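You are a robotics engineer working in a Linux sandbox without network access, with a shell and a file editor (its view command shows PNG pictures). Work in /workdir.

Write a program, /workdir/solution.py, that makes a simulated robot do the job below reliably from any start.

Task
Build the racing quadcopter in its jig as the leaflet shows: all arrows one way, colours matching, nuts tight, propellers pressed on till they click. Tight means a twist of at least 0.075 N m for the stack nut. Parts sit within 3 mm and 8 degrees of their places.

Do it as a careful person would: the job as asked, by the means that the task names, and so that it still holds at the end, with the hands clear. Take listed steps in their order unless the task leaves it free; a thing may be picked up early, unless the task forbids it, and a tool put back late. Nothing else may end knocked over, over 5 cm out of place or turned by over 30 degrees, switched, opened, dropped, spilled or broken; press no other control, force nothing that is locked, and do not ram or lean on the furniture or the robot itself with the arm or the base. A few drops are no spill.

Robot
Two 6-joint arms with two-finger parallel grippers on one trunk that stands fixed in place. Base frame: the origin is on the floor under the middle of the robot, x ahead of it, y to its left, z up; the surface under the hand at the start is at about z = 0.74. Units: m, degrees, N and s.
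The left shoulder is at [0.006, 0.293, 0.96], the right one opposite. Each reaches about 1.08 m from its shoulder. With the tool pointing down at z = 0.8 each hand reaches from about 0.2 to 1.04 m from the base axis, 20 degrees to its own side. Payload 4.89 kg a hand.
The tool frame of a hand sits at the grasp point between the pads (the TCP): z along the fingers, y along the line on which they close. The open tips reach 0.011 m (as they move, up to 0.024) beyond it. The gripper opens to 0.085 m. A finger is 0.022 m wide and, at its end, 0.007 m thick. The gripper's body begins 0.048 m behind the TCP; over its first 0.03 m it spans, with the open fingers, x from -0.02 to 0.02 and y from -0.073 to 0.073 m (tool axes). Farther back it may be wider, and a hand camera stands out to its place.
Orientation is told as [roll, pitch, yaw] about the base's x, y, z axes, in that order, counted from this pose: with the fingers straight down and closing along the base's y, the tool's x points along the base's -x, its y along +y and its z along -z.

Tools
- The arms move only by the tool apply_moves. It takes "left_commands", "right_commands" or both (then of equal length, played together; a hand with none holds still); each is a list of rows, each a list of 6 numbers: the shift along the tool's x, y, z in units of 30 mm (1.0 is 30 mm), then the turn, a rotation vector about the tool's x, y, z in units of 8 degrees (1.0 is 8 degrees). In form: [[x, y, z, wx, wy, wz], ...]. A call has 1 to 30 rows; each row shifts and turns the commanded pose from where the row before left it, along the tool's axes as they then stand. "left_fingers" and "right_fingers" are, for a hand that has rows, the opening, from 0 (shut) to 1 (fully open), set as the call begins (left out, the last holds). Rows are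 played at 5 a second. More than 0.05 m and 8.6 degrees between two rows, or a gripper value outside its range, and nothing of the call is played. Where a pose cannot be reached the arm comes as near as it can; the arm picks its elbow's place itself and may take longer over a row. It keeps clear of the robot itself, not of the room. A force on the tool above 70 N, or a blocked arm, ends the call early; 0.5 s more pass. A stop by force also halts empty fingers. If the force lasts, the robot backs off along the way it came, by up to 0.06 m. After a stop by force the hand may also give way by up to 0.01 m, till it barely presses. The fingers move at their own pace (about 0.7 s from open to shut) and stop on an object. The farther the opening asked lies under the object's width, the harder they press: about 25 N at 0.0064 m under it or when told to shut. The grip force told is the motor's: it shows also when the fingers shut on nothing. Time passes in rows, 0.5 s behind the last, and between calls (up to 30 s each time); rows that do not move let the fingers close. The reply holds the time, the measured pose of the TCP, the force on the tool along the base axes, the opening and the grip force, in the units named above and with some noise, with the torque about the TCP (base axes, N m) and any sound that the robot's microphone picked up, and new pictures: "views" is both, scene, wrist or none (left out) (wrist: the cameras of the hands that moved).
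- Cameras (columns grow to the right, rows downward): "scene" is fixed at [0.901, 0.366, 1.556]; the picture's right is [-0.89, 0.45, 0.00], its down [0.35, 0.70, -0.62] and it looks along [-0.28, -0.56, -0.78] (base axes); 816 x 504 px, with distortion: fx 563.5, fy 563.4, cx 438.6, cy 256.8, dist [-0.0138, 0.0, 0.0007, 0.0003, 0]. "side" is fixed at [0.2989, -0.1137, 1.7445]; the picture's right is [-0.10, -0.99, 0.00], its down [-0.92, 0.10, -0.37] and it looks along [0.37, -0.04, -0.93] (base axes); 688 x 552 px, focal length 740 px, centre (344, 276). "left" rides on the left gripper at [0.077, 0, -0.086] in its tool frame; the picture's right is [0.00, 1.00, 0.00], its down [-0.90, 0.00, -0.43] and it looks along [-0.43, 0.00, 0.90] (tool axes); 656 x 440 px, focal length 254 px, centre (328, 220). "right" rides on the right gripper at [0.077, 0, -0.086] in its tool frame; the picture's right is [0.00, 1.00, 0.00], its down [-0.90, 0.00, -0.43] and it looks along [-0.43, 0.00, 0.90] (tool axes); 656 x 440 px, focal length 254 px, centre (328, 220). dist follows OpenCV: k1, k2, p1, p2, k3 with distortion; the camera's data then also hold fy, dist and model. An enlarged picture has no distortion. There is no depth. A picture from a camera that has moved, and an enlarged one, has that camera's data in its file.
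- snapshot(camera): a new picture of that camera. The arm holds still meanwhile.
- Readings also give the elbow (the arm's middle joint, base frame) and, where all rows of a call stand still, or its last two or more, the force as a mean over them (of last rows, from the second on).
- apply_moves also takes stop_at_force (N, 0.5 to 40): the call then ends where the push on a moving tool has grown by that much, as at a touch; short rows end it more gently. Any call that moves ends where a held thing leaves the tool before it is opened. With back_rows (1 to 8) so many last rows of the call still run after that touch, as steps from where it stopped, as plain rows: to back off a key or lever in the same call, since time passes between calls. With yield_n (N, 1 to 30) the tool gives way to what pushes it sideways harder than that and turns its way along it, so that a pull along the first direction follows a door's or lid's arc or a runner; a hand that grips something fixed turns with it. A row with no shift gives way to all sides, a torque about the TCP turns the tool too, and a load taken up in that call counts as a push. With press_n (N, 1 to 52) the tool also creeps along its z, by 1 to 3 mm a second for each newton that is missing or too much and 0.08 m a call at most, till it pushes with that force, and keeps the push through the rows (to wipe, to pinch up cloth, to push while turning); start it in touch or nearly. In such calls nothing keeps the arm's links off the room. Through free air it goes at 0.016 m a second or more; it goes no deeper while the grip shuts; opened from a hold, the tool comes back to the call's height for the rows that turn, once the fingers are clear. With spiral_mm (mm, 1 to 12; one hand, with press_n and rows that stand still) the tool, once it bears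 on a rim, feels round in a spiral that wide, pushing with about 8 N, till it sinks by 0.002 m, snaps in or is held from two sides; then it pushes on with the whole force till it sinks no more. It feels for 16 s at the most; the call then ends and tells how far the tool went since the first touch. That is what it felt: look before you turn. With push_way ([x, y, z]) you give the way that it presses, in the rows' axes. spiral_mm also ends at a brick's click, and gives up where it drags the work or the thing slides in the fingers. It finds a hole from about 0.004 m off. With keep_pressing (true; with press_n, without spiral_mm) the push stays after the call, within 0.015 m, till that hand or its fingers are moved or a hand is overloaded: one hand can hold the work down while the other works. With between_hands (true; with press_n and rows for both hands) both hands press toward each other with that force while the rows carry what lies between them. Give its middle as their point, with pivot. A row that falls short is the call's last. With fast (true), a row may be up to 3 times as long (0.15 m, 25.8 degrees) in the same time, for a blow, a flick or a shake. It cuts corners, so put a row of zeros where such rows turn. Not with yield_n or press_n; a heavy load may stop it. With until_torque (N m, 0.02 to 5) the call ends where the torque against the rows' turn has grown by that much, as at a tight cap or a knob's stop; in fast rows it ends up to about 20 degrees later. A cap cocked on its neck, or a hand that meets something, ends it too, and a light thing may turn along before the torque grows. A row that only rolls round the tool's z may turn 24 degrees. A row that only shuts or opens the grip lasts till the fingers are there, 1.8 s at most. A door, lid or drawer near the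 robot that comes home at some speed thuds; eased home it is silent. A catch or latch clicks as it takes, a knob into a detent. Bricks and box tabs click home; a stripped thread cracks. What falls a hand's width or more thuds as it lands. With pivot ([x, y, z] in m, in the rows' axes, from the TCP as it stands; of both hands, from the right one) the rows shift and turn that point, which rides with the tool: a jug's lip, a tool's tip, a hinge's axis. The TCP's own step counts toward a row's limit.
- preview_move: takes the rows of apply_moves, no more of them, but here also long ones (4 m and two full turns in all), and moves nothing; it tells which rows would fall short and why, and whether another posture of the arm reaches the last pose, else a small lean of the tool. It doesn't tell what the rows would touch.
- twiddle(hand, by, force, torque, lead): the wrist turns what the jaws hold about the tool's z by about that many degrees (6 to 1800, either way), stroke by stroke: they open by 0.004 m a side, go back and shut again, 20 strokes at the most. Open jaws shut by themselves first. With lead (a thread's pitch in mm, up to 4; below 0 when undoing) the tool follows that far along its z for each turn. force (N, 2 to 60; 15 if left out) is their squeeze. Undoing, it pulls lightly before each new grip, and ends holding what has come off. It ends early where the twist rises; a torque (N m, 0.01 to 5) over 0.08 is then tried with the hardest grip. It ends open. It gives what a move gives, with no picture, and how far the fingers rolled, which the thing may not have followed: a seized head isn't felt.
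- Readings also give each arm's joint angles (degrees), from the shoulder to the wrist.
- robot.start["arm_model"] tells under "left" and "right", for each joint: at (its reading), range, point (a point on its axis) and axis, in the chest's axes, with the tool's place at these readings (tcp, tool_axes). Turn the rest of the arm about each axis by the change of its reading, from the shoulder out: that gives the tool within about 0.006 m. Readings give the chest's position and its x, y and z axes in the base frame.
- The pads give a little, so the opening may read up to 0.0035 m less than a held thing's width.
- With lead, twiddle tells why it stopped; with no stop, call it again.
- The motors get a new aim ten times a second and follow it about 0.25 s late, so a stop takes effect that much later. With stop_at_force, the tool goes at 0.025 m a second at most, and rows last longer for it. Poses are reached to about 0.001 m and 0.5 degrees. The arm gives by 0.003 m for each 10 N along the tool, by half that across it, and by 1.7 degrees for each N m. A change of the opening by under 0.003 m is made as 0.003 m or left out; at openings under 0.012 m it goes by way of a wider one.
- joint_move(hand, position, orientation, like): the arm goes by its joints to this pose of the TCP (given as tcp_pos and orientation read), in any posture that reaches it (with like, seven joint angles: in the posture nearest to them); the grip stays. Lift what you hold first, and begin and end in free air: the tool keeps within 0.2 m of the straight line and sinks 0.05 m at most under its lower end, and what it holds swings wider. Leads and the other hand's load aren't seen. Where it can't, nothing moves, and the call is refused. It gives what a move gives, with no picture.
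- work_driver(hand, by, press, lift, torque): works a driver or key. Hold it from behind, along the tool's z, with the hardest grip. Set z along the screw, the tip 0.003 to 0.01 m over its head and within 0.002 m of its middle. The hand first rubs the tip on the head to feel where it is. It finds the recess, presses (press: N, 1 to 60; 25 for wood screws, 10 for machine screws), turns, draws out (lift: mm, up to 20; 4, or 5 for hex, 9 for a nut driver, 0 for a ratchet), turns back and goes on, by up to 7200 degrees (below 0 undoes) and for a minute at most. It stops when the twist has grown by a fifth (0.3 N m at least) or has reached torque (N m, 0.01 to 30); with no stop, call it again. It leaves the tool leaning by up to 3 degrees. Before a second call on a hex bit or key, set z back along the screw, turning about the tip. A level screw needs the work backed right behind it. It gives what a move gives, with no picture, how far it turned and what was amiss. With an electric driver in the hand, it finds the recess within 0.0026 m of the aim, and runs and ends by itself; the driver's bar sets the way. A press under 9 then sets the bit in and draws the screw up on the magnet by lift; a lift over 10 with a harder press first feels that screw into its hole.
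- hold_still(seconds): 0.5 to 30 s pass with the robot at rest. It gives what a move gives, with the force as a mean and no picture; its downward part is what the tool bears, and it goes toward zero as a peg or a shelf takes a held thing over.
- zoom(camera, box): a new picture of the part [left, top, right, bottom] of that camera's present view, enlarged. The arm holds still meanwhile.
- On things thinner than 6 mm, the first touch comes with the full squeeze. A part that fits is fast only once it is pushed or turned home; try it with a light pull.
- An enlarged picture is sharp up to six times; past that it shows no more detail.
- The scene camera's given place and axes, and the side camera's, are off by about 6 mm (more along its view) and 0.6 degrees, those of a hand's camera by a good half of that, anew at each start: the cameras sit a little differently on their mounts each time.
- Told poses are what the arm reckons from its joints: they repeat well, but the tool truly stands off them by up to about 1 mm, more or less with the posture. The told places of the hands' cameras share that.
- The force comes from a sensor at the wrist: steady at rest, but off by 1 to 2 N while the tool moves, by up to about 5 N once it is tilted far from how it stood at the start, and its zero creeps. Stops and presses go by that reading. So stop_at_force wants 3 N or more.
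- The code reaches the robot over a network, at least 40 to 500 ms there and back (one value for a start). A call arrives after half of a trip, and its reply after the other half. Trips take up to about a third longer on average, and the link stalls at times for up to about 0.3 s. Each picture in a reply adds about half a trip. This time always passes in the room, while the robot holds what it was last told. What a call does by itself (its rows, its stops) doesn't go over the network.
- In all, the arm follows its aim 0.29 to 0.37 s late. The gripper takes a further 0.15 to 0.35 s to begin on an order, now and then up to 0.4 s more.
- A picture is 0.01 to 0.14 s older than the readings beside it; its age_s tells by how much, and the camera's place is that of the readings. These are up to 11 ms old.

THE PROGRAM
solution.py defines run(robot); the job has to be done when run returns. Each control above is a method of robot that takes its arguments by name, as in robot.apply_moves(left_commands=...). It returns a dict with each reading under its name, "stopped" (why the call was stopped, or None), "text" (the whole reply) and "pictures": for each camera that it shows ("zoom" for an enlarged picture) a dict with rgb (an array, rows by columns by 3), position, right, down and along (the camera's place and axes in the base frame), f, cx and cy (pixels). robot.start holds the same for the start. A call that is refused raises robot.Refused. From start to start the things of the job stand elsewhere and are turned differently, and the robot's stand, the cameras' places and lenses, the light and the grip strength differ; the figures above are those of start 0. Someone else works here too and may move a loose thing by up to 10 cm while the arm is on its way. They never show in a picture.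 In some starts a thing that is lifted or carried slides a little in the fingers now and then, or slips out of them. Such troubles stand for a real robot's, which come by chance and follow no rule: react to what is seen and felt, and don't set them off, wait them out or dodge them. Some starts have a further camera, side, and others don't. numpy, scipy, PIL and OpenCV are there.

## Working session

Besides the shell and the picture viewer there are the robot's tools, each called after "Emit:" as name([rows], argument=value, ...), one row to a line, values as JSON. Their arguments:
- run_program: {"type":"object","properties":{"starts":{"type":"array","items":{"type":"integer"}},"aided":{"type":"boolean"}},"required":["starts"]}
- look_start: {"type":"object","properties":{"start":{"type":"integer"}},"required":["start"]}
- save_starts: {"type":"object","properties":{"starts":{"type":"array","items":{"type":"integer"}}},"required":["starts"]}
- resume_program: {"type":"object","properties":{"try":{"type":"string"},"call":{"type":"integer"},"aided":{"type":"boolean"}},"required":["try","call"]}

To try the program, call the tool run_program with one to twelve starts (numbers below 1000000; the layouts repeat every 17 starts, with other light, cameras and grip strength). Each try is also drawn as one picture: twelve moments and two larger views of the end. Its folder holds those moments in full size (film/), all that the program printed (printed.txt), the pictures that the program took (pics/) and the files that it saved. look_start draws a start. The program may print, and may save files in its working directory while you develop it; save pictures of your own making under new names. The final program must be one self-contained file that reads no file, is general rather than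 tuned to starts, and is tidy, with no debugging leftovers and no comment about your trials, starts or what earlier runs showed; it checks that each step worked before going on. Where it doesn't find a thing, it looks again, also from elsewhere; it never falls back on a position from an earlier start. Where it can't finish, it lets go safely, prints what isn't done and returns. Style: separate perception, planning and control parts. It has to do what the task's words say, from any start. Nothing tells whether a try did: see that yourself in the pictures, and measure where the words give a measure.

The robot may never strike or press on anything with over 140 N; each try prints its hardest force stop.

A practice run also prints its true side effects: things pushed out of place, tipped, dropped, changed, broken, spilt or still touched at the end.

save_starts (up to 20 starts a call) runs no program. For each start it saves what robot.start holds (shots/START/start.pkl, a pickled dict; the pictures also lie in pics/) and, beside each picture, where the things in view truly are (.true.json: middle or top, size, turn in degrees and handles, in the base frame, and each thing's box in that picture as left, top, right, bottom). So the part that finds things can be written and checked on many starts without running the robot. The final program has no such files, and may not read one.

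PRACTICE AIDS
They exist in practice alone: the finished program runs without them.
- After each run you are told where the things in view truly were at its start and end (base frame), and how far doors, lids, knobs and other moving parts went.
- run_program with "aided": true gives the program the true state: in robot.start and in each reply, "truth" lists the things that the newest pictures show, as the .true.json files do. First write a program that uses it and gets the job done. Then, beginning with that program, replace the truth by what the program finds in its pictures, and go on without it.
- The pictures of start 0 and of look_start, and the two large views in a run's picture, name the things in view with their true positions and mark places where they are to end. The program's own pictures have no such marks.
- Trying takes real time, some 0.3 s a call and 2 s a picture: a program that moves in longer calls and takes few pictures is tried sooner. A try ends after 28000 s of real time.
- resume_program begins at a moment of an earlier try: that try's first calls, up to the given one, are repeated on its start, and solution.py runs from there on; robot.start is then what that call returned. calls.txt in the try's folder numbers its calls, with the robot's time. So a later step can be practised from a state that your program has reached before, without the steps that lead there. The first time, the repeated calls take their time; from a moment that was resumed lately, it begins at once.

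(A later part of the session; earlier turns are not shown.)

View /tmp/m.png

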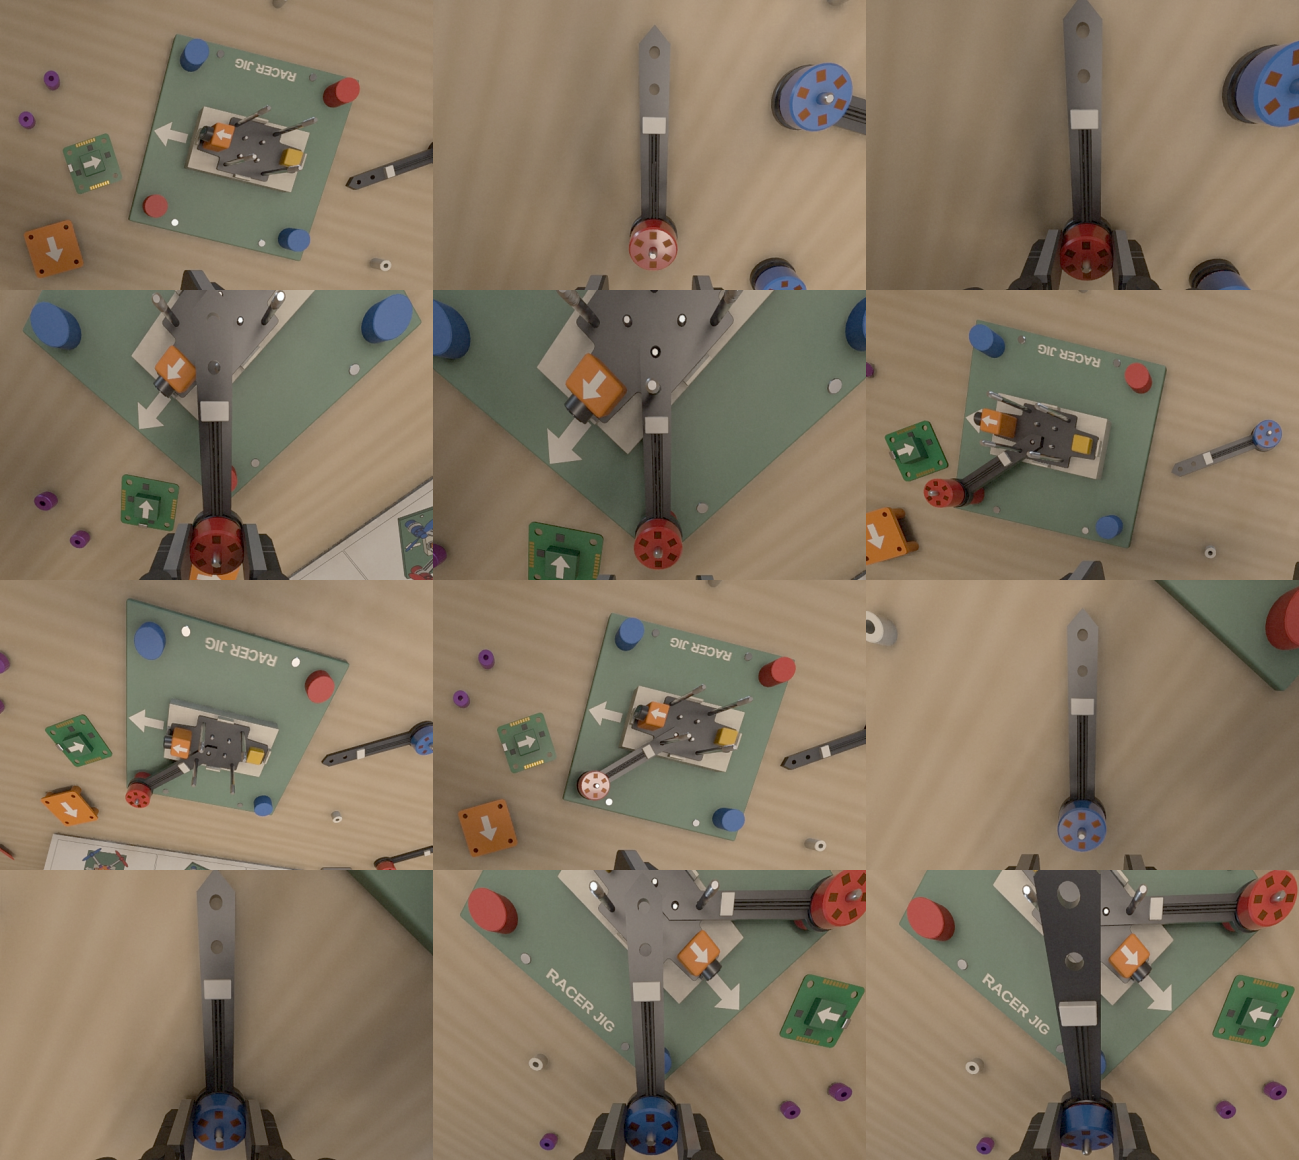

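```bash
cd /workdir && wc -l src/*.py && cat src/80_build.py
```

```text
    16 src/00_head.py
    71 src/10_geometry.py
   128 src/15_robot.py
    94 src/20_outline.py
   331 src/25_parts.py
   156 src/30_edges.py
    48 src/35_measure.py
   147 src/40_search.py
   229 src/45_room.py
   230 src/47_stray.py
   172 src/50_plan.py
    99 src/55_plan_stray.py
   153 src/60_hand.py
   155 src/70_scout.py
   126 src/75_rescue.py
   359 src/80_build.py
  2514 total
# ======================================================================================
# Control: taking the parts and fitting them
# ======================================================================================

SURE_SHARE = 0.7            # of an outline that has to meet edges for a part to count as seen
NUT_TORQUE, NUT_PITCH, NUT_TRAVEL = 0.1, 0.8, 4.6
PRESS_FORCE = 26.0
TURNS_IN_HAND = [pose(yaw=swing) @ leaning(pivot) for swing in (0, -4, 4, -8, 8, -12, 12)
                 for pivot in (0, -6, 6, -12, 12) if abs(swing) + abs(pivot) <= 14]


class Builder:
    """Fills the seats one after the other."""

    def __init__(self, link):
        self.link = link
        self.scout = Scout(link)
        self.rescuer = Rescuer(self.scout)
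        self.room, self.hand = self.scout.room, self.scout.right
        self.seats = leaflet_seats()
        self.fitted, self.model = [], []

    def build(self):
        self.scout.begin([seat.kind for seat in self.seats])
        self.model = finished_model(self.seats, self.scout.jig)
        self.rescuer.remember()
        self.clear_way()
        for seat in self.seats:
            if seat.kind in PROPELLER.values() and self.fitted[-1].kind is NUT:
                self.square_up()
            thing = self.fill(seat)
            thing.frame, thing.fixed = levelled(thing.frame, self.place(seat)[2, 3]), True
            self.room.things.append(thing)
            self.fitted.append(thing)
            self.rescuer.remember()

    def withdraw(self):
        """Puts down whatever a hand still holds, and takes both hands clear."""
        for hand in (self.hand, self.scout.left):
            with contextlib.suppress(Trouble, Slip):
                if hand.load:
                    self.rescuer.put_back(hand)
            with contextlib.suppress(Trouble, Slip):
                if hand.load:
                    hand.ease_to(raised(hand.aim, self.room.table - hand.aim[2, 3]), 4.0)
                    self.let_go(hand, hand.load.thing)
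                self.scout.park(hand)

    def carrier(self, seat):
        return self.scout.jig if seat.carrier is None else self.fitted[seat.carrier]

    def place(self, seat):
        return self.carrier(seat).frame @ seat.frame

    def fill(self, seat):
        """Fits a part to the seat, and returns it."""
        needs_fastening = seat.kind is NUT or seat.kind in PROPELLER.values()
        for _ in range(14):
            done = slipped = False
            try:
                turn = self.fetch(seat)
                if turn is None:
                    continue
                thing = self.hand.load.thing
                done = self.put_on(seat, turn)
                if done and self.sits(thing, seat):
                    return thing
                if self.hand.load:
                    self.rescuer.put_back(self.hand)
            except Slip as slip:
                thing, slipped = slip.args[0], True
                note("SLIP", thing.kind.name, thing.frame)
            may_sit = thing.kind is seat.kind and (done or not needs_fastening)
            thing = self.rescuer.recover(thing.kind, thing.middle, not slipped,
                                         [self.place(seat)] if may_sit else [])
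            if thing:
                return thing
        raise Trouble(f"a {seat.kind.name} could not be fitted")

    def candidates(self, kind):
        """The loose parts of a kind, the nearest first; doubtful ones only for want of others."""
        if not self.room.loose(kind):
            self.room.update(self.scout.survey(70.0))
        if not self.room.loose(kind):
            self.rescuer.recover(kind, self.scout.jig.middle)
        things = self.room.loose(kind)
        least = min(SURE_MERIT, things[0].merit)
        return sorted((thing for thing in things if thing.merit >= least),
                      key=lambda thing: apart(thing.frame, self.scout.jig.frame))

    def fetch(self, seat):
        """Takes a part for the seat, and tells the turn at which to put it on.

        Tells None where it first had to look again or to move a part within reach."""
        things, place = self.candidates(seat.kind), self.place(seat)
        for thing in things:
            grasp = plan_fitting(self.room, self.hand.arm, thing, thing.frame, place)
            if grasp:
                taken = self.take(self.scout.use(self.hand), thing, grasp.frame)
                return grasp.turn if taken else None
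        if not any(self.shift(thing, self.room, place) for thing in things):
            self.room.things.remove(things[0])
            thing = self.rescuer.find(seat.kind, things[0].middle, carefully=True)
            carefully = self.rescuer.stand_up(thing, [])
            self.rescuer.recover(seat.kind, thing.middle, carefully)
        return None

    def shift(self, thing, later, place):
        """Moves a part to where it can be taken in the later room. Tells whether it found a way."""
        hands = {hand.arm: hand for hand in (self.hand, self.scout.left)}
        grasps = any_grasps(self.room, list(hands), thing)
        plan = plan_shift(later, self.hand.arm, thing, grasps, place)
        if plan:
            hand = self.scout.use(hands[plan.arm])
            note("SHIFT", thing.kind.name, f"{hand.side} {f6(thing.frame)} {f6(plan.frame)} {f6(plan.spot)}")
            if self.take(hand, thing, plan.frame):
                self.put_down(hand, plan.spot)
        return plan is not None

    def clear_way(self):
        """Moves those parts away from the jig that the parts before them would shut in."""
        for thing in [thing for thing in self.room.things if not thing.fixed]:
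            last = max(index for index, seat in enumerate(self.seats) if seat.kind is thing.kind)
            later = self.room.together_with(self.model[:last])
            if apart(thing.frame, self.scout.jig.frame) < 220.0 and thing in self.room.things \
                    and thing.merit > SURE_MERIT and not any_grasps(later, [self.hand.arm], thing):
                try:
                    self.shift(thing, later, self.model[last].frame)
                except Slip:
                    self.rescuer.recover(thing.kind, thing.middle)

    def find_again(self, thing):
        """Deals with a loose part that was not as it had been seen."""
        if thing.merit < SURE_MERIT:
            self.room.dismiss(thing)
        else:
            self.room.things.remove(thing)
            self.room.map_strange(self.scout.look_around(thing.middle))
            self.rescuer.recover(thing.kind, thing.middle, carefully=True)

    def confirm(self, hand, thing):
        """Measures a loose part from close by. Tells whether it stands as it was taken to."""
        kind = thing.kind
        view = hand.look(thing.extent(12.0))
        spread = [5, 5, 0.05, 0, 0, 5 if kind.symmetry else 0]
        fit = refine([view], kind.outline, thing.frame, spread, (7.0, 5.0, 3.0, *FINE_REACHES),
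                     about=pose(kind.grip.x))
        note("CONFIRM", kind.name, inverse(thing.frame) @ fit.frame, fit)
        if fit.share < SURE_SHARE or not (kind is SLEEVE or is_upright(view, kind, fit.frame)):
            return False
        thing.frame, thing.merit = fit.frame, 1.0
        thing.tint = (thing.tint + paint_of(view, kind, fit.frame)) / 2
        for twins in (MOTOR_ARM.values(), PROPELLER.values()):
            if kind in twins:
                thing.kind = min(twins, key=lambda twin: paint_error(thing.tint, twin.colour))
        return True

    def take(self, hand, thing, grasp):
        """Closes the fingers on a loose part. Tells whether they hold it."""
        kind, grip = thing.kind, thing.kind.grip
        hand.travel(raised(thing.frame @ grasp, 55.0), grip.width + GRASP_GAP)
        if self.confirm(hand, thing):
            if thing.kind is not kind:
                return False
            goal = thing.frame @ grasp
            over_it = 22.0 if kind is BOTTOM_PLATE else kind.core.top + 4.0
            hand.move(raised(goal, over_it), stride=20.0)
            hand.ease_to(goal, 5.0)
            if hand.pose[2, 3] < goal[2, 3] + 2.0:
                hand.set_fingers(0.0)
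                if -4.5 < hand.width - grip.width < 2.0:
                    self.room.things.remove(thing)
                    held = inverse(hand.pose) @ thing.frame
                    centring = pose(y=-apply(held, [grip.x, 0.0, 0.0])[1])
                    hand.load = Load(thing, centring @ held, grip.width)
                    self.measure_grasp(hand)
                    return True
                hand.set_fingers(grip.width + GRASP_GAP)
            hand.move(raised(hand.aim, 55.0))
        self.find_again(thing)
        return False

    def measure_grasp(self, hand):
        """Measures where the fingers have pushed a part that still stands on the table."""
        thing, frame, _ = hand.load
        kind, view = thing.kind, hand.look(thing.extent(5.0))
        spread = [1.5, 1.5, 0.05, 0, 0, 2 if kind.symmetry else 0]
        fit = refine([view], kind.outline, view.hand @ frame, spread, FINE_REACHES,
                     about=pose(kind.grip.x))
        note("GRASP", kind.name, inverse(view.hand @ frame) @ fit.frame, fit)
        if fit.share > 0.5:
            hand.load = hand.load._replace(frame=inverse(view.hand) @ fit.frame)

    def measure_load(self, view):
        """Measures how the part has slid in the fingers. Tells whether it is fit to be put on."""
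        hand, (thing, frame, _) = self.hand, self.hand.load
        kind = thing.kind
        pads = inverse(frame) @ pose(z=5.0 - tip_depth(kind.grip.width))

        def fitted(slide, spread):
            start = view.hand @ frame @ pads @ slide @ inverse(pads)
            return refine([view], kind.outline, start, spread, (5, 3, *FINE_REACHES), about=pads)

        fit = fitted(pose(), [0.3, 0.3, 4, 1, 2, 1] if kind.symmetry else [0.3, 0.3, 4, 0, 0, 0])
        if fit.share < 0.8:
            spread = [2, 0.5, 3, 2, 4, 3] if kind.symmetry else [1.5, 0.3, 3, 0, 0, 0]
            other = best_of(fitted(pose(z=-drop) @ turn, spread) for drop in (0.0, 6.0)
                            for turn in (TURNS_IN_HAND if kind.symmetry else [pose()]))
            fit = other if other.share > fit.share + 0.08 else fit
        note("HELD", kind.name, inverse(view.hand @ frame) @ fit.frame, fit)
        if fit.share > 0.6:
            hand.load = hand.load._replace(frame=inverse(view.hand) @ fit.frame)
        return fit.share > 0.6 and tilt_of(hand.load.frame) < DROOP

    def measure_carrier(self, view, seat):
        """Measures the thing that carries the seat. A motor arm may have swung a little."""
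        carrier, (thing, frame, _) = self.carrier(seat), self.hand.load
        blinds = self.room.blinds(carrier) + blinds_of(thing.kind, view.hand @ frame)
        swings = (0.0, -1.3, 1.3, -2.6, 2.6) if seat.carrier else (0.0,)
        starts = [carrier.frame @ pose(20.0, yaw=swing) @ pose(-20.0) for swing in swings]
        fit = best_of(refine([view], carrier.kind.outline, start, [1, 1, 0.3, 0, 0, 0.7],
                             FINE_REACHES, blinds, pose(*seat.frame[:3, 3])) for start in starts)
        note("TARGET", carrier.kind.name, inverse(carrier.frame @ seat.frame) @ fit.frame @ seat.frame, fit)
        if fit.share > 0.5:
            carrier.frame = fit.frame

    def let_go(self, hand, thing):
        """Opens the fingers and lifts them off the part."""
        if hand.load:
            thing.frame, hand.load = hand.pose @ hand.load.frame, None
        hand.set_fingers(max(hand.width, thing.kind.grip.width + RELEASE_GAP))
        hand.move(raised(hand.aim, 55.0), stride=15.0)

    def put_down(self, hand, spot):
        thing, goal = hand.load.thing, spot @ inverse(hand.load.frame)
        hand.travel(raised(goal, 16.0))
        hand.ease_to(raised(goal, -3.0), 4.0)
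        self.let_go(hand, thing)
        thing.frame = levelled(thing.frame, self.room.table)
        self.room.things.append(thing)

    def surroundings(self, seat):
        """Points that a picture should take in for the seat's carrier to be measured."""
        if seat.carrier == 0:
            screw_ends = [(x, y, z) for x, y in SCREWS for z in (35.0, 56.0)]
            return apply(self.carrier(seat).frame, screw_ends)
        if seat.carrier is None:
            return apply(self.place(seat), [(60.0 * a, 35.0 * b, 0.0) for a, b in CORNERS])
        return apply(self.place(seat), [(20.0 * a, 20.0 * b, 0.0) for a, b in CORNERS])

    def put_on(self, seat, turn):
        """Brings the held part onto its seat, makes it fast and lets go. Tells whether it did."""
        hand, kind, thing = self.hand, seat.kind, self.hand.load.thing

        def goal():
            return self.place(seat) @ pose(yaw=turn) @ inverse(hand.load.frame)

        for attempt in range(4):
            hover = raised(goal(), seat.entry + max(14.0, 0.22 * kind.reach))
            if attempt:
                hand.move(raised(hand.aim, hover[2, 3] - hand.aim[2, 3]), stride=8.0)
            else:
                hand.travel(hover)
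            held = extent_of(kind, hand.pose @ hand.load.frame, 2.0)
            view = hand.look(np.concatenate([held, self.surroundings(seat)]))
            if not self.measure_load(view):
                return False
            self.measure_carrier(view, seat)
            hole = (28.3, 0.0, 0.0) if kind in MOTOR_ARM.values() else (0.0, 0.0, 0.0)
            hand.settle(raised(goal(), seat.entry + 3.0), apply(hand.load.frame, hole))
            hand.ease_to(raised(goal(), -3.0), 4.0 if kind is NUT else 8.0)
            note("DEPTH", kind.name, inverse(goal()) @ hand.pose)
            if hand.pose[2, 3] - goal()[2, 3] < (NUT_TRAVEL + 1.0 if kind is NUT else 2.5):
                fast = self.fasten(seat)
                self.let_go(hand, thing)
                return fast
        return False

    def fasten(self, seat):
        if seat.kind is NUT:
            return self.tighten(self.place(seat))
        return seat.kind not in PROPELLER.values() or self.press_home(seat)

    def tighten(self, place):
        """Screws the nut in the hand down. Tells whether it got tight."""
        hand = self.hand
        hand.load.thing.frame, hand.load = place, None
        for _ in range(6):
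            reply = self.link.call("twiddle", hand=hand.side, by=720, force=15, torque=NUT_TORQUE,
                                   lead=NUT_PITCH)
            hand.aim = hand.pose
            if "torque" in (reply["stopped"] or ""):
                return True
            hand.move(pose(*place[:2, 3], hand.aim[2, 3], yaw_of(hand.aim)))
        return False

    def square_up(self):
        """Pinches the top plate square, as turning the nuts drags the stack round in the jig."""
        hand, grip = self.scout.use(self.hand), TOP_PLATE.grip
        plate = next(thing for thing in self.model if thing.kind is TOP_PLATE)
        goals = [raised(plate.frame, 5.0) @ grasp_frame(grip, turn) for turn in grip.turns]
        goal = min(goals, key=lambda frame: abs(hand.arm.roll(frame)))
        if spacing(self.room, hand.arm, goal, grip.width + GRASP_GAP):
            hand.travel(raised(goal, 40.0), grip.width + GRASP_GAP)
            hand.settle(raised(goal, 12.0), np.zeros(3))
            if not hand.ease_to(goal, 5.0):
                hand.set_fingers(0.0)
            note("SQUARE", "", inverse(goal) @ hand.pose)
            self.let_go(hand, plate)
            self.rescuer.remember()

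    def press_home(self, seat):
        """Presses the propeller on, at need again with shut fingers. Tells whether it clicked."""
        hand, thing = self.hand, self.hand.load.thing
        thing.frame, hand.load = hand.pose @ hand.load.frame, None
        if hand.press(PRESS_FORCE):
            self.straighten(seat)
            return True
        self.let_go(hand, thing)
        top = apply(thing.frame, [0.0, 0.0, thing.kind.core.top + tip_depth(0.0)])
        touch = pose(*top, yaw_of(hand.aim))
        hand.move(raised(touch, 8.0), opening=0.0, stride=8.0)
        hand.ease_to(raised(touch, -4.0), 4.0)
        clicked = hand.press(PRESS_FORCE + 6.0)
        hand.move(raised(hand.aim, 10.0))
        return clicked

    def straighten(self, seat):
        """Swings a motor arm, by its propeller, back to the middle of its play on the screws."""
        hand, arm, place, before = self.hand, self.carrier(seat), self.place(seat), self.hand.pose
        aside = (inverse(place) @ self.model[len(self.fitted)].frame)[0, 3]
        hand.ease_to(pose(*aside * place[:2, 0]) @ hand.aim, 7.0)
        note("STRAIGHT", arm.kind.name, f"{aside:.1f} {(hand.pose - before)[:2, 3] @ place[:2, 0]:.1f}")
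        arm.frame = pose(*(hand.pose - before)[:2, 3]) @ arm.frame

    def sits(self, thing, seat):
        """Whether the picture shows the part on its seat."""
        kind, place = seat.kind, self.place(seat)
        if kind.symmetry == 180:
            place = place @ pose(yaw=180 * round(yaw_of(inverse(place) @ thing.frame) / 180))
        view = self.hand.look(np.vstack([extent_of(kind, place, 6.0), self.surroundings(seat)]))
        spread = [1, 1, 2, 1, 1, 1.5] if kind.symmetry else [0.6, 0.6, 2, 0, 0, 0]
        fit = best_of(refine([view], kind.outline, start, spread, (3.0, *FINE_REACHES),
                             self.room.blinds(), pose(kind.grip.x))
                      for start in (place, levelled(thing.frame, place[2, 3])))
        note("SEAT", kind.name, inverse(place) @ fit.frame, fit)
        thing.frame = fit.frame
        return fit.share > 0.5 and lies_at(thing, place)


def run(robot):
    builder = Builder(Link(robot))
    try:
        builder.build()
    except Exception as trouble:        # whatever went wrong, the hands still have to let go
        left = ", ".join(seat.kind.name for seat in builder.seats[len(builder.fitted):])
        print(f"Stopped by {trouble!r}. Not fitted: {left or 'nothing'}.")
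        note("ERROR", __import__("traceback").format_exc())
    builder.withdraw()
```

```bash
cd /workdir && cat src/75_rescue.py src/55_plan_stray.py
```

```text
# ======================================================================================
# Control: bringing a stray part back onto the table, the right way up
# ======================================================================================

JIG_WATCH = 150.0


class Rescuer:
    """Finds a part that has fallen, takes it up as it lies and stands it on the table."""

    def __init__(self, scout):
        self.scout, self.room = scout, scout.room
        self.earlier = None

    def remember(self):
        """Takes the pictures of the jig against which a fallen part will show."""
        self.earlier = self.scout.watch(self.scout.jig.middle, JIG_WATCH)

    def seek_on_jig(self, kind, seats):
        middle = self.scout.jig.middle
        views = self.scout.watch(middle, JIG_WATCH)
        return locate(self.room, kind, views, self.earlier, middle, JIG_WATCH + 20.0, seats)

    def seek_at(self, kind, point):
        half = min(kind.reach + 60.0, JIG_WATCH)
        return locate(self.room, kind, self.scout.watch(point, half), None, point, half)

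    def sightings(self, kind, near, carefully, seats):
        """Looks for a stray ever farther from where it was last. One that was let go carefully,
        and not over the jig, is first looked for right there."""
        from_jig = np.hypot(*(near - self.scout.jig.middle)[:2])
        if carefully and from_jig > JIG_WATCH:
            yield self.seek_at(kind, near)
        if from_jig < 350.0:
            yield self.seek_on_jig(kind, seats)
        tried = []
        for shift, count in ((None, 3), (0.0, 8), (70.0, 8)):
            views = self.scout.look_around(near) if shift is None else self.scout.survey(shift)
            self.room.map_strange(views)
            note("ODD", kind.name, np.round(self.room.odd_places(near)).tolist())
            for place in self.room.odd_places(near)[:count]:
                if sum(np.hypot(*(place - other)) < 30.0 for other in tried) < 2:
                    tried.append(place)
                    yield self.seek_at(kind, place)
            if shift is not None:
                yield self.seek_on_jig(kind, seats)

    def find(self, kind, near, carefully, seats=()):
        thing = next(filter(None, self.sightings(kind, near, carefully, seats)), None)
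        if thing is None:
            raise Trouble(f"a {kind.name} was not found")
        self.room.explain(thing)
        return thing

    def recover(self, kind, near, carefully=False, seats=()):
        """Makes a stray a loose part again. If it lies on one of the seats, returns it instead."""
        spurned = []
        for _ in range(10):
            thing = self.find(kind, near, carefully, seats)
            if any(lies_at(thing, seat) for seat in seats):
                return thing
            if lies_at(thing, levelled(thing.frame, min(self.room.table, thing.frame[2, 3]))):
                self.room.things.append(Thing(kind, levelled(thing.frame, self.room.table)))
                return None
            carefully = self.stand_up(thing, spurned)
            near = thing.middle
        raise Trouble(f"a fallen {kind.name} could not be stood up")

    def stand_up(self, thing, spurned):
        """Tries to move a stray to a free spot, as upright as can be. Tells False if it slipped."""
        rooms, hands = (self.room, self.room.without_loose()), (self.scout.right, self.scout.left)
        for room, hand in itertools.product(rooms, hands):
            pinch = plan_pinch(room, hand.arm, thing, spurned)
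            setting = plan_setting(self.room, hand.arm, thing, pinch) if pinch else None
            if setting is not None:
                note("RESCUE", thing.kind.name, f"{hand.side} {f6(thing.frame @ pinch.frame)} {f6(setting)} {slant(setting @ inverse(pinch.frame)):.0f}")
                try:
                    if self.take_up(self.scout.use(hand), thing, pinch):
                        self.set_down(hand, setting, pinch.opening)
                    else:
                        spurned.append(thing.frame @ pinch.frame)
                except Slip:
                    return False
                return True
        raise Trouble(f"no way was found to take up a fallen {thing.kind.name}")

    def take_up(self, hand, thing, pinch):
        """Closes the fingers on a stray and lifts it a little. Tells whether they hold it."""
        goal = thing.frame @ pinch.frame
        top = apply(thing.frame, thing.kind.surface.points)[:, 2].max()
        rise = max(top + 6.0 - apply(goal, hand_skin(round(pinch.opening)))[:, 2].min(), 12.0)
        above = drawn_back(goal, rise / math.hypot(goal[2, 0], goal[2, 2]))
        hand.travel(raised(above, 30.0), pinch.opening)
        hand.move(above, stride=15.0)
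        hand.ease_to(goal, 4.0)
        if np.abs(step_of(inverse(goal) @ hand.pose)).max() < 3.0:
            hand.set_fingers(0.0)
            if -4.5 < hand.width - pinch.width < 3.5:
                hand.load = Load(thing, inverse(hand.pose) @ thing.frame, pinch.width)
                if not hand.ease_to(raised(hand.aim, 16.0), 10.0):
                    return True
                hand.load = None
                hand.ease_to(goal, 10.0)
            hand.set_fingers(pinch.opening)
        hand.move(above, raised(above, 30.0), stride=15.0)
        return False

    def set_down(self, hand, setting, opening):
        thing = hand.load.thing
        hand.travel(raised(setting, 12.0 + 0.25 * thing.kind.reach))
        hand.ease_to(raised(setting, -6.0), 4.0)
        thing.frame, hand.load = hand.pose @ hand.load.frame, None
        hand.set_fingers(opening)
        hand.move(hand.aim @ pose(z=45.0), stride=15.0)
        hand.move(raised(hand.aim, 60.0))

    def put_back(self, hand):
        """Puts the part in the hand down on a free spot."""
        thing, frame, width = hand.load
        hand.move(raised(hand.aim, 40.0), stride=10.0)
        thing.frame = hand.pose @ frame
        pinch = Pinch(inverse(frame), width, width + GRASP_GAP)
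        setting = plan_setting(self.room, hand.arm, thing, pinch)
        if setting is None:
            raise Trouble(f"no free spot was found for a {thing.kind.name}")
        self.set_down(hand, setting, pinch.opening)
# ======================================================================================
# Planning: taking up a stray part, one that lies anyhow, and standing it on the table
# ======================================================================================

STEEPEST_PINCH = 62.0
SETTING_LEANS = np.array([leaning(lean) for lean in range(-76, 77, 4)])
SETTING_ROLLS = (0, 30, -30, 155, -155, 70, -70, 110, -110)
# How far the finger tips pass the middle of a hold, and the pads stand aside; and how poor each is.
PINCH_DEPTHS = ((8.0, 0.0), (5.0, 0.15), (3.0, 0.45), (1.0, 1.3))
PINCH_ASIDES = ((0.0, 0.0), (4.5, 0.2), (-4.5, 0.2), (7.5, 0.5), (-7.5, 0.5))

# The hand's pose in a stray's axes, the width between the pads, and how wide they open before.
Pinch = namedtuple("Pinch", "frame width opening")


def slant(frames):
    """How far a part in these poses is from standing upright."""
    return np.degrees(np.arccos(np.clip(frames[..., 2, 2], -1, 1)))


def lowest(points):
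    """How low points in a hand's axes come, for each of the hand's leans."""
    return (SETTING_LEANS[:, 2, :3] @ points.T).min(1)


def pinch_options(thing):
    """The pinches of a stray that come from above, each with how poor it is, the best first."""
    options = []
    for hold in thing.kind.holds:
        hand_low = lowest(hand_skin(round(hold.width))) - 1.5
        off_middle = 0.02 * np.hypot(*(hold.frame[:2, 3] - [thing.kind.grip.x, 0.0]))
        for lean in range(-180, 180, 10):
            turned = hold.frame @ leaning(lean)
            tilt, roll = tilt_of(thing.frame @ turned), abs((thing.frame @ turned)[2, 1])
            if tilt > STEEPEST_PINCH:
                continue
            part_low = lowest(apply(inverse(turned), thing.kind.surface.points[:500]))
            left = slant(SETTING_LEANS @ inverse(turned))
            for (beyond, shallow), (aside, askew) in itertools.product(PINCH_DEPTHS, PINCH_ASIDES):
                offset = [aside, 0.0, tip_depth(hold.width) - beyond]
                hand_clear = SETTING_LEANS[:, 2, :3] @ offset + hand_low > part_low
                least = left[hand_clear].min(initial=999.0)
                cost = max(least - 8.0, 0.0) / 14.0 + (tilt / 50.0) ** 2 + roll + off_middle
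                options.append((cost + shallow + askew, hold, turned @ pose(*offset)))
    return sorted((option for option in options if option[0] < 30.0), key=lambda option: option[0])


def drawn_back(hand, distance):
    """A hand's pose drawn back along its pads, as steeply upward as that can be."""
    return hand @ pose(*distance * unit(hand[2, :3] * [1.0, 0.0, 1.0]))


def plan_pinch(room, arm, thing, spurned):
    """The best way to take a stray, or None. It keeps away from the spurned poses of the hand."""
    def passes_part(hands, opening):
        points = hand_skin(round(opening))
        return all(thing.kind.shape(apply(inverse(thing.frame) @ hand, points)).min() > 0.8
                   for hand in hands)

    best, least = None, np.inf
    for cost, hold, frame in pinch_options(thing):
        if cost > least:
            break
        way = [drawn_back(thing.frame @ frame, distance) for distance in (0.0, 12.0, 28.0)]
        if any(np.abs(step_of(inverse(other) @ way[0])).max() < 12.0 for other in spurned) \
                or apply(way[0], hand_skin(round(hold.width)))[:, 2].min() < room.table + 0.8 \
                or not passes_part(way[:1], hold.width + 4.0):
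            continue
        for gap, narrow in ((16.0, 0.0), (10.0, 0.3), (6.0, 0.9)):
            opening = hold.width + gap
            if cost + narrow < least and passes_part(way, opening):
                room_there = spacing(room, arm, way[0], opening)
                total = cost + narrow + math.log(6.0 / max(room_there, 1e-9))
                if room_there and total < least and all(spacing(room, arm, hand, opening)
                                                        for hand in way[1:]):
                    best, least = Pinch(frame, hold.width, opening), total
    return best


def plan_setting(room, arm, thing, pinch):
    """The hand's pose in which a pinched stray meets the free table, as upright as can be."""
    held = inverse(pinch.frame)
    points = apply(held, thing.kind.surface.points)
    middle = (points.min(0) + points.max(0)) / 2
    lifts, left = -lowest(points), slant(SETTING_LEANS @ held)
    possible = np.flatnonzero(lifts + lowest(hand_skin(round(pinch.width))) > 1.0)
    for margin in (45.0, 20.0):
        patch_of_table = spiral(150) * (np.linalg.norm(points - middle, axis=1).max() + margin)
        places = (place for place in open_places(room, arm, thing.middle)
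                  if room.headroom(patch_of_table + [*place, room.table], 9.0) > -0.5)
        places = list(itertools.islice(places, 0, 100, 10))
        for index in possible[np.argsort(left[possible])]:
            turned = pose(*-apply(SETTING_LEANS[index], middle)[:2]) @ SETTING_LEANS[index]
            for (x, y), roll in itertools.product(places, SETTING_ROLLS):
                yaw = arm.heading(pose(x, y)) + roll
                hand = pose(x, y, room.table + lifts[index], yaw) @ turned
                if spacing(room, arm, hand, pinch.opening) >= 4.0:
                    return hand
    return None
```

```bash
cd /workdir && cat src/60_hand.py src/45_room.py
```

```text
# ======================================================================================
# Control: moving a hand and taking its pictures
# ======================================================================================

class Trouble(Exception):
    """The job cannot go on."""


class Slip(Exception):
    """A part has left the fingers."""


DROOP = 7.0         # how far a part is allowed to turn between the pads on its way
ARM_GIVE = 0.3      # along the fingers, for each newton
STILL = np.zeros(6)

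# A part in the fingers, its pose in the hand's axes, and its width between the pads.
Load = namedtuple("Load", "thing frame width")


class Link:
    """The robot and its latest readings."""

    def __init__(self, robot):
        self.robot = robot
        self.readings = dict(robot.start)

    def call(self, name, **arguments):
        try:
            reply = getattr(self.robot, name)(**arguments)
        except self.robot.Refused as refusal:
            raise Trouble(f"{name} was refused: {refusal}") from refusal
        self.readings.update(reply)
        return reply


class Hand:
    """One hand. Its pose has z up along the fingers and its camera on the side of -x."""

    def __init__(self, link, side, room):
        self.link, self.side, self.room = link, side, room
        self.arm = Arm(link.readings["arm_model"][side], link.readings["chest position"])
        self.aim = self.pose
        self.load = None
        self.correction = np.eye(4)
        self.table_tint = None

    def reading(self, name):
        return self.link.readings[f"{self.side}_{name}"]

    @property
    def pose(self):
        result = pose(*(1000.0 * np.asarray(self.reading("tcp_pos"))))
        result[:3, :3] = Rotation.from_euler("xyz", self.reading("orientation"), True).as_matrix()
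        return result

    @property
    def width(self):
        return 1000.0 * self.reading("grip_width")

    def play(self, steps, opening=None, **options):
        """Plays steps, given in the hand's axes, as one call."""
        options[f"{self.side}_commands"] = [(step * ROW_UNITS).tolist() for step in steps]
        if opening is not None:
            options[f"{self.side}_fingers"] = float(np.clip(opening / FULL_OPENING, 0.0, 1.0))
        reply = self.link.call("apply_moves", **options)
        for step in steps:
            self.aim = self.aim @ nudge(step)
        error = step_of(inverse(self.aim) @ self.pose)
        astray = reply["stopped"] or np.abs(error).max() > 1.5
        self.aim = self.aim @ nudge(error if astray else error / 2)
        self.check_load(reply)
        return reply

    def check_load(self, reply):
        if self.load and (self.width < 0.5 * self.load.width
                          or "left the tool" in (reply["stopped"] or "")):
            thing, frame, width = self.load
            thing.frame, self.load = self.pose @ frame, None
            self.set_fingers(width + RELEASE_GAP)
            self.move(raised(self.aim, 60.0))
            raise Slip(thing)

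    def move(self, *goals, opening=None, stride=40.0, **options):
        """Goes through the goals in straight lines. Returns why it was stopped, or None."""
        steps, last = [], self.aim
        for goal in goals:
            for point in self.arm.path(last, goal, stride):
                steps.append(step_of(inverse(last) @ point))
                last = point
        for first in range(0, len(steps), MOST_ROWS):
            reply = self.play(steps[first:first + MOST_ROWS], opening, **options)
            opening = None
            if reply["stopped"]:
                return reply["stopped"]
        return None

    def travel(self, goal, opening=None):
        """Rises, crosses over whatever is in the way, and sinks to the goal."""
        points = hand_skin(round(max(self.width, opening or 0.0)))
        if self.load:
            held = self.load.thing.kind.surface.points[:700]
            points = np.concatenate([points, *(apply(leaning(angle) @ self.load.frame, held)
                                               for angle in (-DROOP, DROOP))])
        way = route(self.room, self.arm, self.aim, goal, points)
        if way[0][2, 3] > self.aim[2, 3] + 3.0:
            self.move(way[0], stride=20.0)
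        stopped = self.move(*way[1:], opening=opening)
        if not stopped and way[-1][2, 3] > goal[2, 3] + 0.5:
            stopped = self.move(goal, stride=20.0)
        if stopped:
            raise Trouble(f"the {self.side} arm was stopped on its way: {stopped}")

    def settle(self, goal, point):
        """Comes down to the goal until a point, in the hand's axes, is right over its place."""
        for attempt in range(4):
            self.move(*([raised(goal, 4.0)] if attempt else []), goal, stride=10.0)
            if np.hypot(*(apply(self.pose, point) - apply(goal, point))[:2]) < 0.45:
                return

    def ease_to(self, goal, force):
        """Goes slowly to the goal unless that much force stops it. Tells whether it was stopped."""
        return bool(self.move(goal, stride=4.0, stop_at_force=force))

    def press(self, force):
        """Pushes down with that force and eases off again. Tells whether something clicked."""
        reply = self.play([STILL] * 8, press_n=force)
        for _ in range(4):
            push = self.reading("contact_force")[2]
            if push > 2.0:
                self.play([step_of(pose(z=ARM_GIVE * push)), STILL, STILL, STILL])
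        self.aim = self.pose
        return "snap" in reply["text"]

    def set_fingers(self, opening):
        self.play([STILL] * 4, opening)

    def look(self, points=None):
        """A picture, enlarged as far as still shows all the points."""
        width, height = PICTURE_SIZE
        box = [0.0, 0.0, float(width), float(height)]
        if points is not None:
            seen = apply(inverse(self.pose @ CAMERA @ self.correction), points)
            pixels = FOCAL_LENGTH * seen[:, :2] / np.maximum(seen[:, 2:], 10.0) + PICTURE_SIZE / 2
            low, high = np.clip([pixels.min(0), pixels.max(0)], 0, PICTURE_SIZE)
            half = PICTURE_SIZE / 2 * np.clip(((high - low) / PICTURE_SIZE).max(), 1 / 6, 1)
            middle = np.clip((low + high) / 2, half, PICTURE_SIZE - half)
            box = [float(edge) for edge in (*(middle - half), *(middle + half))]
        if box[2] - box[0] > 0.95 * width:
            picture = self.link.call("snapshot", camera=self.side)["pictures"][self.side]
        else:
            picture = self.link.call("zoom", camera=self.side, box=box)["pictures"]["zoom"]
        return View(picture, self.pose[:3, 3], self.correction, self.width, self.table_tint)
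# ======================================================================================
# Perception: the room, with its tall things, its walls and what lies on the table
# ======================================================================================

def tall_points(first, second, table):
    """Points on things well above the table, from two pictures taken side by side."""
    lens = np.array([[first.f, 0, first.centre[0]], [0, first.f, first.centre[1]], [0, 0, 1]])
    between = inverse(first.frame) @ second.frame
    greys = [cv2.cvtColor(view.rgb, cv2.COLOR_RGB2GRAY) for view in (first, second)]
    greys[1] = cv2.warpPerspective(greys[1], lens @ between[:3, :3] @ np.linalg.inv(lens),
                                   greys[1].shape[::-1], borderMode=cv2.BORDER_REPLICATE)
    span = 80
    matcher = cv2.StereoSGBM_create(0, span, 5, 200, 1600, 1, 31, 15, 300, 1)
    padded = [np.pad(grey, ((0, 0), (span, 0)), "edge") for grey in greys]
    shift = matcher.compute(*padded)[:, span:] / 16.0
    light = np.log(cv2.GaussianBlur(greys[0].astype(np.float32), (0, 0), 1.0) + 20.0)
    rows, columns = np.nonzero((np.abs(np.gradient(light, axis=1)) > 0.035) & (shift > 8.0))
    depth = first.f * between[0, 3] / shift[rows, columns]
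    flat = (np.stack([columns, rows], 1) - first.centre) / first.f
    points = apply(first.frame, np.column_stack([flat * depth[:, None], depth]))
    return points[(points[:, 2] > table + 40.0) & (depth < 750.0) & first.shows(points)
                  & second.shows(points)]


def table_edges(view, table):
    """The long lines where the bare table steps into shade: each an outward normal and offset."""
    light = np.log(view.blurred(0.7).mean(-1) + 10.0)
    slope = np.dstack(np.gradient(light)[::-1])
    sharp = cv2.Canny(*(np.int16(1000 * slope[..., axis]) for axis in (0, 1)), 35, 60,
                      L2gradient=True) > 0
    pixels, darker = np.argwhere(sharp)[:, ::-1], -unit(slope[sharp])
    inside = np.clip(np.round(pixels - 6 * darker), 0, PICTURE_SIZE - 1).astype(int)
    eye = view.frame[:2, 3]
    points = view.on_level(pixels, table)
    outward = (darker * (pixels - view.project([*eye, table]))).sum(1) > 0
    sharp[sharp] = keep = bare_table(view)[inside[:, 1], inside[:, 0]] & outward \
        & view.shows(points) & (np.linalg.norm(points[:, :2] - eye, axis=1) < 1200.0)
    lines = cv2.HoughLines(sharp.astype(np.uint8), 1.5, math.radians(0.25), 80)
    edges = []
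    for rho, theta in [] if lines is None else lines[:30, 0]:
        across = np.array([math.cos(theta), math.sin(theta)])
        on_line = (np.abs(pixels @ across - rho) < 1.5) & (np.abs(darker @ across) > 0.9)
        chosen = points[keep & on_line, :2]
        if len(chosen) > 80:
            along, normal = np.linalg.svd(chosen - chosen.mean(0), full_matrices=False)[2]
            normal = normal * np.sign((chosen.mean(0) - eye) @ normal)
            if 10.0 * len(np.unique(chosen @ along // 10.0)) > 300.0:
                edges.append((normal, float(chosen.mean(0) @ normal)))
    return edges


def disc(radius):
    size = 2 * round(radius / Room.CELL) + 1
    return cv2.getStructuringElement(cv2.MORPH_ELLIPSE, (size, size))


def grown(mask, margin):
    return cv2.dilate(mask.astype(np.uint8), disc(margin)) > 0


def shrunk(mask, margin):
    return cv2.erode(mask.astype(np.uint8), disc(margin)) > 0


def large_patches(mask, area):
    _, labels, sizes, _ = cv2.connectedComponentsWithStats(mask.astype(np.uint8))
    return (labels > 0) & (sizes[labels, cv2.CC_STAT_AREA] * Room.CELL ** 2 > area)


class Room:
    """The known things, the walls, and a map of how high everything else stands."""

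    CELL = 3.0
    CORNER, SHAPE = np.array([0.0, -1200.0]), (500, 700)
    STRANGE_HEIGHT = 40.0       # what is allowed for things that are no parts and not tall

    def __init__(self, table):
        self.table = table
        self.things, self.walls, self.lain = [], [], []
        self.tall = np.zeros(self.SHAPE, np.float32)
        self.seen, self.strange, self.clutter = np.zeros((3, *self.SHAPE), bool)
        self.places = self.CORNER + self.CELL * np.dstack(np.indices(self.SHAPE))
        self._reliefs, self._heights = {}, {}

    def cells(self, points):
        index = np.round((points[..., :2] - self.CORNER) / self.CELL).astype(int)
        index = np.clip(index, 0, np.array(self.SHAPE) - 1)
        return index[..., 0], index[..., 1]

    def under(self, points):
        """Which cells lie under the points."""
        mask = np.zeros(self.SHAPE, bool)
        mask[self.cells(points)] = True
        return mask

    def set_relief(self, side, views):
        """Takes in the walls that a hand's pictures show, and the tall things in the first two."""
        points = tall_points(*views[:2], self.table)
        points = points[large_patches(grown(self.under(points), 6), 5000.0)[self.cells(points)]]
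        edges = [edge for view in views for edge in table_edges(view, self.table)]
        walls = [(normal, offset) for normal, offset in edges if offset > 0
                 and np.sum(points[:, :2] @ normal > offset + 20.0) <= 0.02 * len(points)]
        self._reliefs[side] = points, walls
        self.walls = [wall for _, walls in self._reliefs.values() for wall in walls]
        self.map_tall()

    def map_tall(self):
        """Maps the tall things, but for low points where only the table or a part is seen to be."""
        points = np.concatenate([points for points, _ in self._reliefs.values()])
        unexplained = (self.strange | ~self.seen)[self.cells(points)]
        points = points[unexplained | (points[:, 2] > self.table + 90.0)]
        relief = np.zeros(self.SHAPE, np.float32)
        np.maximum.at(relief, self.cells(points), points[:, 2] - self.table)
        self.tall = cv2.dilate(cv2.morphologyEx(relief, cv2.MORPH_CLOSE, disc(30)), disc(9))
        self._heights = {}

    def mark_clutter(self):
        """Counts all that is no part by now as clutter."""
        self.map_tall()
        self.clutter |= grown(self.strange | ~self.seen | (self.tall > 0), 3)

    def update(self, views):
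        """Takes in what lies on the table as these pictures show it."""
        found = [thing for view in views for thing in search(view, PARTS, self.table)
                 if thing.merit > SURE_MERIT or not self.clutter[self.cells(thing.middle)]]
        self.things = [thing for thing in self.things if thing.fixed
                       or not any(view.shows(thing.extent(4.0)).all() for view in views)]
        for thing in sorted(found, key=lambda thing: -thing.merit):
            if not any(old.covers(thing.middle) or thing.covers(old.middle) for old in self.things):
                self.things.append(thing)
                self.lain.append(thing.middle)
        self.map_strange(views)

    def map_strange(self, views):
        """Marks where the pictures show neither the bare table nor a known thing."""
        points = np.dstack([self.places, np.full(self.SHAPE, self.table)])
        shown, explained = np.zeros((2, *self.SHAPE), bool)
        for view in views:
            pixels = view.project(points)
            inside = ((pixels > 0) & (pixels < PICTURE_SIZE - 1)).all(-1)
            inside[inside] = view.shows(points[inside])
            columns, rows = np.round(pixels[inside]).astype(int).T
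            known = bare_table(view) | silhouettes(view, self.things, 4.0)
            explained[inside] |= known[rows, columns]
            shown |= inside
        self.strange[shown] = large_patches(shown & ~explained, 50.0)[shown]
        self.seen |= shown
        self._heights = {}

    def loose(self, kind):
        """The loose parts of a kind, the surest first."""
        return sorted((thing for thing in self.things if thing.kind is kind and not thing.fixed),
                      key=lambda thing: -thing.merit)

    def cover(self, thing, margin):
        """Which cells lie under a thing that lies anyhow, or within margin of that."""
        return grown(self.under(apply(thing.frame, thing.kind.surface.points)), margin)

    def dismiss(self, thing):
        """Counts what was taken for a part as something foreign, to be left alone."""
        self.things.remove(thing)
        self.strange |= self.cover(thing, 3.0)
        self.clutter |= self.cover(thing, 6.0)
        self._heights = {}

    def explain(self, thing):
        """Clears the strange patches that a part accounts for."""
        self.strange &= self.clutter | ~self.cover(thing, 24.0)
        self._heights = {}

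    def odd_places(self, near):
        """The middles of the strange patches that were not there at first, the nearest first.

        Those beside clutter come later, as they may be that clutter seen from elsewhere."""
        new = np.uint8(self.strange & ~self.clutter)
        _, _, sizes, middles = cv2.connectedComponentsWithStats(new)
        places = self.CORNER + self.CELL * middles[1:][sizes[1:, cv2.CC_STAT_AREA] > 5, ::-1]
        doubt = 200.0 * grown(self.clutter, 9)
        return sorted((place for place in places if self.wall_gap(place[None]) > 0.0),
                      key=lambda place: math.dist(place, near[:2]) + doubt[self.cells(place)])

    def blinds(self, without=None):
        """The boxes of the fixed things, which hide what lies behind them."""
        return [blind for thing in self.things if thing.fixed and thing is not without
                for blind in blinds_of(thing.kind, thing.frame)]

    def among_things(self):
        """Which cells lie between places where things were seen, and so are surely on the table."""
        mask = np.zeros(self.SHAPE, np.uint8)
        rows, columns = self.cells(np.array(self.lain))
        hull = cv2.convexHull(np.int32(np.stack([columns, rows], 1)))
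        return cv2.fillConvexPoly(mask, hull, 1) > 0

    def together_with(self, things):
        """The room as it would be with these things in it as well."""
        room = copy.copy(self)
        room.things = self.things + things
        return room

    def without_loose(self):
        """The room less the loose parts, which a finger may at need push aside."""
        room = copy.copy(self)
        room.things = [thing for thing in self.things if thing.fixed]
        room.strange = shrunk(self.strange & self.clutter, 3)
        room.tall, room._heights = cv2.erode(self.tall, disc(9)), {}
        return room

    def heights(self, margin):
        if margin not in self._heights:
            heights = np.maximum(self.tall, self.strange * np.float32(self.STRANGE_HEIGHT))
            self._heights[margin] = cv2.dilate(heights, disc(margin))
        return self._heights[margin]

    def headroom(self, points, margin, without=None):
        """How far the points stay above everything that is within margin to their sides."""
        least = (points[:, 2] - self.table - self.heights(margin)[self.cells(points)]).min()
        low = points[points[:, 2] < self.table + 90.0 + least]
        for thing in self.things:
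            if thing is not without:
                near = low[np.hypot(*(low[:, :2] - thing.frame[:2, 3]).T) < 150.0 + margin]
                local = apply(inverse(thing.frame), near)
                for solid in thing.kind.solids if len(local) else ():
                    over = local[beside(solid, local) < margin, 2]
                    least = min(least, over.min(initial=np.inf) - solid.top)
        return float(least)

    def wall_gap(self, points):
        return min((offset - (points[:, :2] @ normal).max() for normal, offset in self.walls),
                   default=np.inf)
```

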